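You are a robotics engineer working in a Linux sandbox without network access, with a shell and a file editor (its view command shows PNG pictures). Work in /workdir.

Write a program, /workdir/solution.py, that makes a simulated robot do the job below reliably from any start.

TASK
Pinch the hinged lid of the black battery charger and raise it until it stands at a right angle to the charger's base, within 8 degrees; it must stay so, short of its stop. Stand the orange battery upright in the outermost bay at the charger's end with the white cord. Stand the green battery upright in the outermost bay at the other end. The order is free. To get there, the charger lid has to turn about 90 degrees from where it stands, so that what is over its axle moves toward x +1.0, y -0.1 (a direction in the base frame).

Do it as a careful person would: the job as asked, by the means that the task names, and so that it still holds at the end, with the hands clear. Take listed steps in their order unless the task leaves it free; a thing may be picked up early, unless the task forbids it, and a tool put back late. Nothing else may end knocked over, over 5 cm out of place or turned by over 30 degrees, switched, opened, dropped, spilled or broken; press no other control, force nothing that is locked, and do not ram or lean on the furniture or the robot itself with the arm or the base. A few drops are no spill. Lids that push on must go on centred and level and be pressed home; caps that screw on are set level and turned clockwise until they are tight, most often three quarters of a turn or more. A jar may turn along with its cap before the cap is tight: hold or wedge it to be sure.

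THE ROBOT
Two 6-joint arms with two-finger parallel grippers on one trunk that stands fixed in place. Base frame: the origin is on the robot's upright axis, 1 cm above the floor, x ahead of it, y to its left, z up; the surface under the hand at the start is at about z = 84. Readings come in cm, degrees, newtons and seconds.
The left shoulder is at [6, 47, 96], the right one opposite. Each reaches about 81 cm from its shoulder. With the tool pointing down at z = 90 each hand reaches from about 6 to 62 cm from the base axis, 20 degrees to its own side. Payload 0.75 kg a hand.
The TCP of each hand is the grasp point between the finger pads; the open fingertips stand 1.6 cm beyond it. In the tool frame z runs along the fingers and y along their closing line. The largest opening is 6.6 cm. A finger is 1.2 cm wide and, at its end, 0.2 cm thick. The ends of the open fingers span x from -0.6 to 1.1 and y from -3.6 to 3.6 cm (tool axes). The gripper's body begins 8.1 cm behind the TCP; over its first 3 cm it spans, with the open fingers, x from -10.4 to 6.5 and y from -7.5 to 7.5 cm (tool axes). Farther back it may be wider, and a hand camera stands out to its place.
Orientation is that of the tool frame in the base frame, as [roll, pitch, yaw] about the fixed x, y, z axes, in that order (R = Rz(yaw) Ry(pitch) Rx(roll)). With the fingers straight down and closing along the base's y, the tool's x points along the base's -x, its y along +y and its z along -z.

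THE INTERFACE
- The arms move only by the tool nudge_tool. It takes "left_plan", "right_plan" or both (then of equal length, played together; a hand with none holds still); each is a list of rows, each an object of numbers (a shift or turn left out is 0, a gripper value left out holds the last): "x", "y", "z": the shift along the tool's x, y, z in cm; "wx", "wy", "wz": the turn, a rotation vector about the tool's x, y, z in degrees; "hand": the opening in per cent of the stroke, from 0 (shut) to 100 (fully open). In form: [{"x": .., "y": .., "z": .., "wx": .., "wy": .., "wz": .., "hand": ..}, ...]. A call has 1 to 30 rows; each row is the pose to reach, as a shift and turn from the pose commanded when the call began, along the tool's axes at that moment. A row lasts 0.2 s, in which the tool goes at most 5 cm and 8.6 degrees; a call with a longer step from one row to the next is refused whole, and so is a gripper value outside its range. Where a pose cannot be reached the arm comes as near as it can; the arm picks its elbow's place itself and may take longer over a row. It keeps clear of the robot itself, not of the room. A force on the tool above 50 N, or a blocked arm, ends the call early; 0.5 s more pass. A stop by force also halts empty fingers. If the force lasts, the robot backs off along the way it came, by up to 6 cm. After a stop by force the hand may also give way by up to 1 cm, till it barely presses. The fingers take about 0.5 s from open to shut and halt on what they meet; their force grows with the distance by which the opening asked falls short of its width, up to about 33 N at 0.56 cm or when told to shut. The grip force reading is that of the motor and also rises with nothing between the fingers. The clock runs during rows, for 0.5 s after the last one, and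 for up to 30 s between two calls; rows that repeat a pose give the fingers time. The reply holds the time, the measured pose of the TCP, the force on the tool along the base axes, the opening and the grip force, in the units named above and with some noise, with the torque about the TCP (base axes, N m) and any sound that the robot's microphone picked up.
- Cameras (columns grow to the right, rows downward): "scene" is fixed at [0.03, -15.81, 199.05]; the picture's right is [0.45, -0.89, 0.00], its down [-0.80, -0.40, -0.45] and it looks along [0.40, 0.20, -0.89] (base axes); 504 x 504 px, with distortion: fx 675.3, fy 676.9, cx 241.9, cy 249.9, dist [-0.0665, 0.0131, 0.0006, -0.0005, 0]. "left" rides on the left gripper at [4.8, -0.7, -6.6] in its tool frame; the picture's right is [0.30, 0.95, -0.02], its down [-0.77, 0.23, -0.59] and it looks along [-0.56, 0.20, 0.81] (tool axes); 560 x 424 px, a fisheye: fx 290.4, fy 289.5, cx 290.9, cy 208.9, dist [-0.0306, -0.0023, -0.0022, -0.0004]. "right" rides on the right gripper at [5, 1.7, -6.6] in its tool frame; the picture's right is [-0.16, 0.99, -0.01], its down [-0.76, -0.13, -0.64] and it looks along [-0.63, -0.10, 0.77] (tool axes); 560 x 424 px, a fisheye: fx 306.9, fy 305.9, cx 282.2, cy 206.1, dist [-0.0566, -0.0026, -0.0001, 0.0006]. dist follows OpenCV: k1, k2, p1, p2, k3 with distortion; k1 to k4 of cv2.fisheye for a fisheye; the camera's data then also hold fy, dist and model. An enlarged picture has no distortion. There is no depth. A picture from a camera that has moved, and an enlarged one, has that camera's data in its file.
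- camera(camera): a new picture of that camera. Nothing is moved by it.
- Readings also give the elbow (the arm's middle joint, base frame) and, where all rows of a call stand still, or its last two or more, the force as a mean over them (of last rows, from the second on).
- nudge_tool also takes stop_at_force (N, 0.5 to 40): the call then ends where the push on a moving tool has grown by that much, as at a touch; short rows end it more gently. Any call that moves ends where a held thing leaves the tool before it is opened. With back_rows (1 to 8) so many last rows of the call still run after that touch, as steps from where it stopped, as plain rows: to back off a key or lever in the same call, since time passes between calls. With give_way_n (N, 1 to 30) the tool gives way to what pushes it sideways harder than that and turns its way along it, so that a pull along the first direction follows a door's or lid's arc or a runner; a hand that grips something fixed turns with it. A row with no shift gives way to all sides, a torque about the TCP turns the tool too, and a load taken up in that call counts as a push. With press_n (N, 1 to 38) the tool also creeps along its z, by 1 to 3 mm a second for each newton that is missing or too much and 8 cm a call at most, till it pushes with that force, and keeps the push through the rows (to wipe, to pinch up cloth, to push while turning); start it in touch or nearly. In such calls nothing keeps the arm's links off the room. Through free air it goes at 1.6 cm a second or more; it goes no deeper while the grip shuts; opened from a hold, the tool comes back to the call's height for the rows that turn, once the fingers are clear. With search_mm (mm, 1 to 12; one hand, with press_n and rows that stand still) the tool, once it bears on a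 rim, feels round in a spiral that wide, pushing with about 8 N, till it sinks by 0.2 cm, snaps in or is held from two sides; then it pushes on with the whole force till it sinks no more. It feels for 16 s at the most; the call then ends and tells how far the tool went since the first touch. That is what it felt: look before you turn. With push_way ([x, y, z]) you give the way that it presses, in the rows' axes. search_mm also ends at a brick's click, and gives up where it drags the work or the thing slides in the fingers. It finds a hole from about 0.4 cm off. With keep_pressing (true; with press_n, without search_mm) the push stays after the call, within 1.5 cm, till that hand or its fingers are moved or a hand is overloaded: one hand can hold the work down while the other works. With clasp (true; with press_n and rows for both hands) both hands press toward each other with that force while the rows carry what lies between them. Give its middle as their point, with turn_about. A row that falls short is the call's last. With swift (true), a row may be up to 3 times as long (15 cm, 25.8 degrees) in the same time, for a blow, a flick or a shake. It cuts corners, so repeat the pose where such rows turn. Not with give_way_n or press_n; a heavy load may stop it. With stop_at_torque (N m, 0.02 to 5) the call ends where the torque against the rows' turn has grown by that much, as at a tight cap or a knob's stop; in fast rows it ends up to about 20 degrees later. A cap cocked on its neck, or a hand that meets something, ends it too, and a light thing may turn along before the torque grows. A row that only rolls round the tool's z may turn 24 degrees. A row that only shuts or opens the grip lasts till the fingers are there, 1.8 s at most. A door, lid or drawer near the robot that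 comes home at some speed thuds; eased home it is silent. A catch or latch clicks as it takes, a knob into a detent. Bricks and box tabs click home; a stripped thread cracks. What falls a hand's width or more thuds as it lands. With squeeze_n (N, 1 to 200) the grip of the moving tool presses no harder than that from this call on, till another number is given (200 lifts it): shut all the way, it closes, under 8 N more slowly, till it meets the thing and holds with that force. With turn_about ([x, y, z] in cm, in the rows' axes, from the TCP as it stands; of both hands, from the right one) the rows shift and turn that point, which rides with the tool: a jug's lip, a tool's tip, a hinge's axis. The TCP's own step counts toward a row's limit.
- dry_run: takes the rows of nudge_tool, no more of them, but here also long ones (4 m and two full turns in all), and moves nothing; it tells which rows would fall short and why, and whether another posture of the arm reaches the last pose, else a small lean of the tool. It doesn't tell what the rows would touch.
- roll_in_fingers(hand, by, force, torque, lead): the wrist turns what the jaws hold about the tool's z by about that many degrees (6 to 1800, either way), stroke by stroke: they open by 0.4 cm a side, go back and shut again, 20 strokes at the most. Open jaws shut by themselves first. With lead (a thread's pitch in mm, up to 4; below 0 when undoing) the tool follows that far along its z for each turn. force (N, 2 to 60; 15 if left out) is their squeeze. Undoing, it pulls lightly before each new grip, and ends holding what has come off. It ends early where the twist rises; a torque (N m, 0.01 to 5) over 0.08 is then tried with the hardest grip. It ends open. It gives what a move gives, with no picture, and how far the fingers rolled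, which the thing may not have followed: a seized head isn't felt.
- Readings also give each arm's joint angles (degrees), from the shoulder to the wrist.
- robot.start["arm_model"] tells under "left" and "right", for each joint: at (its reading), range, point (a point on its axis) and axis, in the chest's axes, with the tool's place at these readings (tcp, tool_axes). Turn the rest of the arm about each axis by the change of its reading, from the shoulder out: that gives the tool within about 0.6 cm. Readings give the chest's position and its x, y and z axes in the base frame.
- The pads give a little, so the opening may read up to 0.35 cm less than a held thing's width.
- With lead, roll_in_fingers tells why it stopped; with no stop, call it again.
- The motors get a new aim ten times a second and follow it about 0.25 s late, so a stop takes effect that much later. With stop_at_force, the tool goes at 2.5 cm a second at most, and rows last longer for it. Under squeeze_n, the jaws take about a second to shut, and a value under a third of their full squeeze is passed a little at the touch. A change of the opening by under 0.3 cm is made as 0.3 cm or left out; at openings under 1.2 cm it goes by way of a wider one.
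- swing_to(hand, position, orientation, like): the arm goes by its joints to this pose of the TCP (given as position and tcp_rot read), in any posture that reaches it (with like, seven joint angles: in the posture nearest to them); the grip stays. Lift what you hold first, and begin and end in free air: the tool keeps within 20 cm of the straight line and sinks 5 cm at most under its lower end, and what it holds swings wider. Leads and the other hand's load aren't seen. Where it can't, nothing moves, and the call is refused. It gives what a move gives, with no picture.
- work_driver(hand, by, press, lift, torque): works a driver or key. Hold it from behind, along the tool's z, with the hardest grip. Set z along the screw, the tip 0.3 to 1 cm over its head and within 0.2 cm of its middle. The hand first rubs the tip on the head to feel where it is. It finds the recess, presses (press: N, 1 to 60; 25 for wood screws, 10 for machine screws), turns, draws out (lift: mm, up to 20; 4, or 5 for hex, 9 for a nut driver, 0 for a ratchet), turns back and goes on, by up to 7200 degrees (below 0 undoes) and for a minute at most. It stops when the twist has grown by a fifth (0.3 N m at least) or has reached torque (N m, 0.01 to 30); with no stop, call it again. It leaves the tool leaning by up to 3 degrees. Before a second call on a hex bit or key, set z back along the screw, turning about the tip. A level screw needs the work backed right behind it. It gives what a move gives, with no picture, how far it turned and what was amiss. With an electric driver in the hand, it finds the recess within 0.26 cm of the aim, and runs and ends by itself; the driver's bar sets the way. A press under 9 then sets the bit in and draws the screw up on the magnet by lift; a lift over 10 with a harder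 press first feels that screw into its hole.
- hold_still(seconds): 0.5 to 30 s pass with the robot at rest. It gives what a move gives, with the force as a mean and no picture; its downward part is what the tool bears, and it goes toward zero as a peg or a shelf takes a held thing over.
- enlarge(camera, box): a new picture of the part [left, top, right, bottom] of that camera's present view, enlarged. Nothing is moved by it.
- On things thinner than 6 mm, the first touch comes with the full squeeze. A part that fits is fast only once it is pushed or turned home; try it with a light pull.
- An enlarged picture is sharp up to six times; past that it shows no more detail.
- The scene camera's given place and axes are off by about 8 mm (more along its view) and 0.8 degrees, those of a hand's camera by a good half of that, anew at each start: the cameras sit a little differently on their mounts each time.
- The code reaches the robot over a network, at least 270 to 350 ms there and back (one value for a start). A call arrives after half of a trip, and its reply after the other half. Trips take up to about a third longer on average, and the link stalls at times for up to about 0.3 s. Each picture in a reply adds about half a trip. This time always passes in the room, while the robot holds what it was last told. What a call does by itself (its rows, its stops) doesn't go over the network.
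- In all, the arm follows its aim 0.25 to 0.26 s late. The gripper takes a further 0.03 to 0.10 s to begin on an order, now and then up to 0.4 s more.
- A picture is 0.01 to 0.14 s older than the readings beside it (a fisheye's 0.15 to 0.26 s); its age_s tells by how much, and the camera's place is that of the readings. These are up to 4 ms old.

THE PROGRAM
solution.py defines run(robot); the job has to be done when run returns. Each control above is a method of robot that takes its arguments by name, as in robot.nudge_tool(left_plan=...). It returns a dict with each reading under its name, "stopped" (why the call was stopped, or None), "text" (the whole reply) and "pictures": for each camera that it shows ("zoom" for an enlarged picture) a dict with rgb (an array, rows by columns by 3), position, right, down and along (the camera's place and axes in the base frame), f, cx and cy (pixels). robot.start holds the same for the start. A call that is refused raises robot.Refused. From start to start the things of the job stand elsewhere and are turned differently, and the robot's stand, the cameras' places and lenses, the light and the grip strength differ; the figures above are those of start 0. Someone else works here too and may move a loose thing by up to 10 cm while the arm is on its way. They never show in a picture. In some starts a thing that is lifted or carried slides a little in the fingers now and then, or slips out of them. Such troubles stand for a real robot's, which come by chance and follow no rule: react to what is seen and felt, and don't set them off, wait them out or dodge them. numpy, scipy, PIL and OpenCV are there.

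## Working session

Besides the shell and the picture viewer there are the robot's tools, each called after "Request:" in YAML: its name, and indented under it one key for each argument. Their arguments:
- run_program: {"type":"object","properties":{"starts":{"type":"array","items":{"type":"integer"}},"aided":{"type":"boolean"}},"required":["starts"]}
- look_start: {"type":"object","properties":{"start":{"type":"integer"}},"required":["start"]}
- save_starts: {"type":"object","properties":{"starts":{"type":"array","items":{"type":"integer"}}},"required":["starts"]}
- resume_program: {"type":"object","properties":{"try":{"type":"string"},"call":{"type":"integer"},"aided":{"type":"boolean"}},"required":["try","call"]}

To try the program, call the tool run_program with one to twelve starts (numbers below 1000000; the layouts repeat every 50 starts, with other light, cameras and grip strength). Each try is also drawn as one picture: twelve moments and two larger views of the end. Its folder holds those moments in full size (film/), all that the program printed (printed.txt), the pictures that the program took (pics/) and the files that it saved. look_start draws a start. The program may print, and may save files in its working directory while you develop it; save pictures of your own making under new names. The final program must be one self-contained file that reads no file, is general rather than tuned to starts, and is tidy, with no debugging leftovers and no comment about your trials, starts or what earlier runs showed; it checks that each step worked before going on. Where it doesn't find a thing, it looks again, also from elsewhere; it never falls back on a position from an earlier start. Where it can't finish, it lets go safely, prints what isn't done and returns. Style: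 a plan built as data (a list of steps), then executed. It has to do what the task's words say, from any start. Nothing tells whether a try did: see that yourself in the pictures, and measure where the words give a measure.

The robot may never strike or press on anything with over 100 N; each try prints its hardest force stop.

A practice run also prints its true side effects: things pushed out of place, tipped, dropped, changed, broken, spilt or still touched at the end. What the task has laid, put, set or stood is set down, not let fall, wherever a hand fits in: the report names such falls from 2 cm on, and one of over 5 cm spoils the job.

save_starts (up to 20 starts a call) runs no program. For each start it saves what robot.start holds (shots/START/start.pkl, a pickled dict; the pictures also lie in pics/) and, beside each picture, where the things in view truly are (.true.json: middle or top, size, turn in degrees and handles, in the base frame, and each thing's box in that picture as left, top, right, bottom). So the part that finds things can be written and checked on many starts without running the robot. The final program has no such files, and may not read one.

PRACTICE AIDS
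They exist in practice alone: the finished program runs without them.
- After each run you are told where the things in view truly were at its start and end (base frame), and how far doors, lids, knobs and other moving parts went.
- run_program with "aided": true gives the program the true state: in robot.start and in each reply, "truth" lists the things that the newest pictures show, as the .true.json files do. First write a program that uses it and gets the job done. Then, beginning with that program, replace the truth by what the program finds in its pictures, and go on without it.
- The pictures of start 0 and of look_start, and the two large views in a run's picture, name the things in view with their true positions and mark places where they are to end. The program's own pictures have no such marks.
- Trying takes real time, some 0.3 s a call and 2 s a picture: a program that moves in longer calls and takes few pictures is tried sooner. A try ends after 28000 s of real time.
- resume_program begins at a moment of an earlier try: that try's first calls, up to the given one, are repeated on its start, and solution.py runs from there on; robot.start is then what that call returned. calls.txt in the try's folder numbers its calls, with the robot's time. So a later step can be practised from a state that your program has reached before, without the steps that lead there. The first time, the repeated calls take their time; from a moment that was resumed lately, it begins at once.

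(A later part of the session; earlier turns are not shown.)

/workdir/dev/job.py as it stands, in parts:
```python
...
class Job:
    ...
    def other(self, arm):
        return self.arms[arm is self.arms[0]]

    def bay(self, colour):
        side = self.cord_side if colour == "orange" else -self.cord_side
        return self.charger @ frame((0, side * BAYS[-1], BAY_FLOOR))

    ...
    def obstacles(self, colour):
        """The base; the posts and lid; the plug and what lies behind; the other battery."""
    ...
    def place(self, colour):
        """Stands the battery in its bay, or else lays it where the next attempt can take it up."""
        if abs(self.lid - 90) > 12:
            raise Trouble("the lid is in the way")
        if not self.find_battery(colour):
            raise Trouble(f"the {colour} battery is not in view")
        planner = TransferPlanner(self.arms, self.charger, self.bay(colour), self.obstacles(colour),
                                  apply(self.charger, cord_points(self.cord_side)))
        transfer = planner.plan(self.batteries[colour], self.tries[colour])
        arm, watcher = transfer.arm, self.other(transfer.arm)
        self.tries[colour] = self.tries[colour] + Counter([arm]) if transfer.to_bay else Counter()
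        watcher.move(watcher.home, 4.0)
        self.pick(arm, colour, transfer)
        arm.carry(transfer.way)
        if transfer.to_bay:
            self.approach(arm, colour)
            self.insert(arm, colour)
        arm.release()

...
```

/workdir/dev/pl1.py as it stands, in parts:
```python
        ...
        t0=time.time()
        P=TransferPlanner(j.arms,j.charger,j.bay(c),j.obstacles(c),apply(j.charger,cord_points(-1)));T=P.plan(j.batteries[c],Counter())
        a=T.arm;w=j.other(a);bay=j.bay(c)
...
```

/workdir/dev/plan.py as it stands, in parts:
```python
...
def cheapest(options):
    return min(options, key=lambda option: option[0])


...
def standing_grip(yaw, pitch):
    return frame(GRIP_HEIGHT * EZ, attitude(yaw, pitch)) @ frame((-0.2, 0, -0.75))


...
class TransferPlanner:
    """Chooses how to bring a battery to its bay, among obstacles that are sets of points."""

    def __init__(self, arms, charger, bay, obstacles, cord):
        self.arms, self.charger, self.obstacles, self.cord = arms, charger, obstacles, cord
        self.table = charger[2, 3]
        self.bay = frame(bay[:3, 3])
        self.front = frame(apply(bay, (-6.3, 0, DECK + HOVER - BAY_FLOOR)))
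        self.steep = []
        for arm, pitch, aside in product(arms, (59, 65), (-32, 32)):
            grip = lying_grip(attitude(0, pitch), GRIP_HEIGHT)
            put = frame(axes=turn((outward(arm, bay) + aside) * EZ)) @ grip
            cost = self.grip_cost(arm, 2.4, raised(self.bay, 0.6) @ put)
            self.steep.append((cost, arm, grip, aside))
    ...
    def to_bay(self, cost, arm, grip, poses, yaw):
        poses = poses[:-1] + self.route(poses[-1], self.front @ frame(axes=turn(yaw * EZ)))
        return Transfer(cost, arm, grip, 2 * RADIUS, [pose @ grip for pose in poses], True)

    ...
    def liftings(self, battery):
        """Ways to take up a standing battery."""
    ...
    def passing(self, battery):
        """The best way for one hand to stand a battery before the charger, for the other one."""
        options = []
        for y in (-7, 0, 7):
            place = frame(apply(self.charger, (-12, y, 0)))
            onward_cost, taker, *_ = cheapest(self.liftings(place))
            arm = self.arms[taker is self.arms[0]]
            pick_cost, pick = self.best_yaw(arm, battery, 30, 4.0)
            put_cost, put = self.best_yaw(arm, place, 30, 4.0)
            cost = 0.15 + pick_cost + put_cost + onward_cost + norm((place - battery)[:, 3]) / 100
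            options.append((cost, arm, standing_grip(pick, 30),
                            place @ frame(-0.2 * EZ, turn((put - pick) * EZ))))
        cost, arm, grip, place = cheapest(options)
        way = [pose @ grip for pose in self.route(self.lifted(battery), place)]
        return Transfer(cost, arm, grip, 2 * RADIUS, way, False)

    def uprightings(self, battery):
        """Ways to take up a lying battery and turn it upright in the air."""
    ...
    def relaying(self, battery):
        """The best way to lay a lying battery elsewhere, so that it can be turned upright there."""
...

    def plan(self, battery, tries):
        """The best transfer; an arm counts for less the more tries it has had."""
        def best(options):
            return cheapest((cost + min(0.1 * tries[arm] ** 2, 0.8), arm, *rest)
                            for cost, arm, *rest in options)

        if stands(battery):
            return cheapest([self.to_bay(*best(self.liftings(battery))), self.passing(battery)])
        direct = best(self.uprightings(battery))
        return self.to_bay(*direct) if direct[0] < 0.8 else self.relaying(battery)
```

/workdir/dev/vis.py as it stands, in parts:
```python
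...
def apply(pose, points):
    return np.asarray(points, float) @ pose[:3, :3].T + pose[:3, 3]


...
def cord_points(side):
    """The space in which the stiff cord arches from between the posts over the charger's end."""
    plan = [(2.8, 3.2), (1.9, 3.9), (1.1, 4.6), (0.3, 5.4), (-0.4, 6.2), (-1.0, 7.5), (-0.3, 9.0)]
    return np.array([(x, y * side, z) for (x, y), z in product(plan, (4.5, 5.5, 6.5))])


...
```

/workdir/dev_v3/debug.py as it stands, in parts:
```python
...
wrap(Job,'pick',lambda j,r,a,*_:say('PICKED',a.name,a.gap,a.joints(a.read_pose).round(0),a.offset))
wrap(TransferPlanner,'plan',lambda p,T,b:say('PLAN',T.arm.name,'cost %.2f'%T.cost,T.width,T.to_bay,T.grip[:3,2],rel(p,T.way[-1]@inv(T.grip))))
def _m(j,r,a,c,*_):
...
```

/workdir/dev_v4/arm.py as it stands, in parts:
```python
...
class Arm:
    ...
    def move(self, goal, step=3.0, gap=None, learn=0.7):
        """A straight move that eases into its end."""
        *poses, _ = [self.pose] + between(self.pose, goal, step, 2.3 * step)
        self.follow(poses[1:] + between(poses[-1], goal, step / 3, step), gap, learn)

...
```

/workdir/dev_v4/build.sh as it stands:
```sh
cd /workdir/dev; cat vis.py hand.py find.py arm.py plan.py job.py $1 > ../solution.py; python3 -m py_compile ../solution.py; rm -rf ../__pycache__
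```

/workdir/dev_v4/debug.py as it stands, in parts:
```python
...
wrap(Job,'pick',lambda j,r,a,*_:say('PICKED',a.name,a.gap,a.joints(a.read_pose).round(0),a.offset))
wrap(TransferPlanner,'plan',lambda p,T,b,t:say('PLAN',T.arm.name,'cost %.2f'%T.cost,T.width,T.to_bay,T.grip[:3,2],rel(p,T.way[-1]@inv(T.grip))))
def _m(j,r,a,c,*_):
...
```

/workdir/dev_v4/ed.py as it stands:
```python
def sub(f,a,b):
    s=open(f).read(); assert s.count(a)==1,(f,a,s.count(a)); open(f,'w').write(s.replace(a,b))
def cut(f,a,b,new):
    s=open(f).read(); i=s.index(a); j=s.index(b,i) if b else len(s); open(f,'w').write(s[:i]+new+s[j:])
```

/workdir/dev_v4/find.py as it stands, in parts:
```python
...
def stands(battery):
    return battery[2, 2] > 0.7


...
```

```bash
cd /workdir/dev && python3 - <<'EOF'
from ed import *
sub('plan.py','''    """Chooses how to bring a battery to its bay, among obstacles that are sets of points."""

    def __init__(self, arms, charger, bay, obstacles, cord):
        self.arms, self.charger, self.obstacles, self.cord = arms, charger, obstacles, cord
''','''    """Chooses how to bring a battery to its bay.

    The obstacles and the cord are sets of points. An arm is handicapped by the tries it has had.
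    """

    def __init__(self, arms, tries, charger, bay, obstacles, cord):
        self.arms, self.charger, self.obstacles, self.cord = arms, charger, obstacles, cord
        self.handicap = {arm: min(0.1 * tries[arm] ** 2, 1.2) for arm in arms}
''')
cut('plan.py','''    def plan(self, battery, tries):''',None,'''    def best(self, options):
        return cheapest((cost + self.handicap[arm], arm, *rest) for cost, arm, *rest in options)

    def plan(self, battery):
        if stands(battery):
            direct = self.best(self.liftings(battery))
            return cheapest([self.to_bay(*direct), self.passing(battery)])
        direct = self.best(self.uprightings(battery))
        return self.to_bay(*direct) if direct[0] < 0.8 else self.relaying(battery)
''')
sub('plan.py','taker, *_ = cheapest(self.liftings(place))','taker, *_ = self.best(self.liftings(place))')
sub('plan.py','options.append((cost, arm, standing_grip(pick, 30),','options.append((cost + self.handicap[arm], arm, standing_grip(pick, 30),')
cut('job.py','''        planner = TransferPlanner(''','''        watcher.move(watcher.home, 4.0)''','''        battery, tries = self.batteries[colour], self.tries[colour]
        cord = apply(self.charger, cord_points(self.cord_side))
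        transfer = TransferPlanner(self.arms, tries, self.charger, self.bay(colour),
                                   self.obstacles(colour), cord).plan(battery)
        arm, watcher = transfer.arm, self.other(transfer.arm)
        tries[arm] += 1
        if not (transfer.to_bay or stands(battery)):
            tries.clear()
''')
sub('job.py','or else lays it where','or else puts it where')
sub('pl1.py','TransferPlanner(j.arms,','TransferPlanner(j.arms,Counter(),')
s=open('pl1.py').read().replace(',Counter())',')');open('pl1.py','w').write(s)
sub('debug.py','lambda p,T,b,t:','lambda p,T,b:')
EOF
sed -n '/^class TransferPlanner/,$p' plan.py | head -120; grep -n "tries" faults.py mkfaults.py; sh build.sh debug.py
```

```text
class TransferPlanner:
    """Chooses how to bring a battery to its bay.

    The obstacles and the cord are sets of points. An arm is handicapped by the tries it has had.
    """

    def __init__(self, arms, tries, charger, bay, obstacles, cord):
        self.arms, self.charger, self.obstacles, self.cord = arms, charger, obstacles, cord
        self.handicap = {arm: min(0.1 * tries[arm] ** 2, 1.2) for arm in arms}
        self.table = charger[2, 3]
        self.bay = frame(bay[:3, 3])
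        self.front = frame(apply(bay, (-6.3, 0, DECK + HOVER - BAY_FLOOR)))
        self.steep = []
        for arm, pitch, aside in product(arms, (59, 65), (-32, 32)):
            grip = lying_grip(attitude(0, pitch), GRIP_HEIGHT)
            put = frame(axes=turn((outward(arm, bay) + aside) * EZ)) @ grip
            cost = self.grip_cost(arm, 2.4, raised(self.bay, 0.6) @ put)
            self.steep.append((cost, arm, grip, aside))

    def crowding(self, arm, gap, poses):
        """The risk that the hand touches the table or an obstacle at these poses."""
        solids = arm.solids(gap)
        body = np.vstack([solid.points for solid in solids[2:]])
        lowest = min(apply(pose, body)[:, 2].min() for pose in poses)
        return risk(lowest - self.table - 1.2,
                    *(room(solids, poses, points) + 0.5 for points in self.obstacles))

    def grip_cost(self, arm, gap, tool):
        poses = [backed(tool, 4), tool, raised(tool, 3)]
        return risk(arm.slack(poses)) + self.crowding(arm, gap, poses)

    def best_yaw(self, arm, battery, pitch, gap):
        """The cost and the yaw of the best way round for a hand to hold an upright battery."""
        solids, options = arm.solids(gap), []
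        for aside in range(-45, 46, 9):
            yaw = outward(arm, battery) + aside
            tool = battery @ standing_grip(yaw, pitch)
            brushes = room(solids, [tool, raised(tool, -0.6)], self.cord) < 0.65
            options.append((self.grip_cost(arm, gap, tool) + brushes + (aside / 100) ** 2, yaw))
        return cheapest(options)

    def route(self, start, end):
        """The battery's poses on a level way round the obstacles, then up or down to the end."""
        level, options = raised(end, (start - end)[2, 3]), []
        for detour in grid((-8, -8, 0), (8, 8, 0), 4):
            via = frame(detour) @ partway(start, level, 0.5)
            rooms = [room([BATTERY], [pose], np.vstack(self.obstacles))
                     for pose in through([start, via, level], 1, 15)]
            length = norm((via - start)[:, 3]) + norm((level - via)[:, 3])
            options.append((risk(*rooms) + length / 50, via))
        return [start, cheapest(options)[1], level, end]

    def to_bay(self, cost, arm, grip, poses, yaw):
        poses = poses[:-1] + self.route(poses[-1], self.front @ frame(axes=turn(yaw * EZ)))
        return Transfer(cost, arm, grip, 2 * RADIUS, [pose @ grip for pose in poses], True)

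    def lifted(self, battery):
        floor = battery[2, 3] - self.table
        return raised(battery, DECK + HOVER - floor if floor > 0.8 else CARRY_HEIGHT)

    def liftings(self, battery):
        """Ways to take up a standing battery."""
        lifted = self.lifted(battery)
        for arm, pitch in product(self.arms, (22, 30, 38, 46)):
            pick_cost, pick = self.best_yaw(arm, battery, pitch, 4.0)
            put_cost, put = self.best_yaw(arm, raised(self.bay, 0.6), pitch, 2.4)
            grip = standing_grip(pick, pitch)
            reach = norm(battery[:3, 3] - arm.shoulder) + norm(self.bay[:3, 3] - arm.shoulder)
            cost = (pick_cost + put_cost + ((pitch - 33) / 60) ** 2 + reach / 100
                    + strain(arm, [lifted @ grip, self.front @ standing_grip(put, pitch)]))
            yield cost, arm, grip, [lifted], put - pick

    def passing(self, battery):
        """The best way for one hand to stand a battery before the charger, for the other one."""
        options = []
        for y in (-7, 0, 7):
            place = frame(apply(self.charger, (-12, y, 0)))
            onward_cost, taker, *_ = self.best(self.liftings(place))
            arm = self.arms[taker is self.arms[0]]
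            pick_cost, pick = self.best_yaw(arm, battery, 30, 4.0)
            put_cost, put = self.best_yaw(arm, place, 30, 4.0)
            cost = 0.15 + pick_cost + put_cost + onward_cost + norm((place - battery)[:, 3]) / 100
            options.append((cost + self.handicap[arm], arm, standing_grip(pick, 30),
                            place @ frame(-0.2 * EZ, turn((put - pick) * EZ))))
        cost, arm, grip, place = cheapest(options)
        way = [pose @ grip for pose in self.route(self.lifted(battery), place)]
        return Transfer(cost, arm, grip, 2 * RADIUS, way, False)

    def uprightings(self, battery):
        """Ways to take up a lying battery and turn it upright in the air."""
        point, bearing = (battery @ GRIP_POINT)[:3, 3], heading(battery[:3, 2])
        for put_cost, arm, grip, aside in self.steep:
            yaw = outward(arm, battery) + aside
            stages = (1.5, bearing, 90), (4, bearing, 50), (4, yaw, 50), (5.3, yaw, 0)
            poses = [frame(point + rise * EZ, turn(way * EZ) @ turn(tilt * EY)) @ inv(GRIP_POINT)
                     for rise, way, tilt in stages]
            tools = [pose @ grip for pose in [battery] + poses]
            cost = put_cost + strain(arm, tools)
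            cost += self.crowding(arm, 3.0, through(tools, 9, 30)) if cost < 3 else 3
            yield cost, arm, grip, poses, outward(arm, self.bay) + aside

    def relaying(self, battery):
        """The best way to lay a lying battery elsewhere, so that it can be turned upright there."""
        sides = [(attitude(0, pitch) @ turn(spin * EZ), 2 * RADIUS)
                 for pitch, spin in product((55, 70, 90, 110, 125), (0, 180))]
        ends = [(attitude(lean, 90) @ turn(spin * EZ), LENGTH)
                for lean, spin in product((-35, -20, 0, 20, 35), (90, -90))]
        grips = []
        for arm, (axes, width) in product(self.arms, sides + ends):
            grip = lying_grip(axes, LENGTH / 2)
            cost = self.grip_cost(arm, width + 1.6, battery @ grip) + width / 30
            grips.append((cost, arm, grip, width))
        places = [lying(apply(self.charger, (-13, y, RADIUS)), bearing)
                  for y, bearing in product((-18, -10, 10, 18), range(0, 360, 30))]
        places = [(cheapest(self.uprightings(place))[0], place) for place in places]
        lifted, options = raised(battery, HOVER), []
        for (cost, arm, grip, width), (place_cost, place) in product(
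                sorted(grips, key=lambda option: option[0])[:4], places):
            cost += strain(arm, [lifted @ grip, place @ grip]) + norm((place - lifted)[:, 3]) / 100
            options.append((cost + 2 * place_cost, arm, grip, width, place))
```

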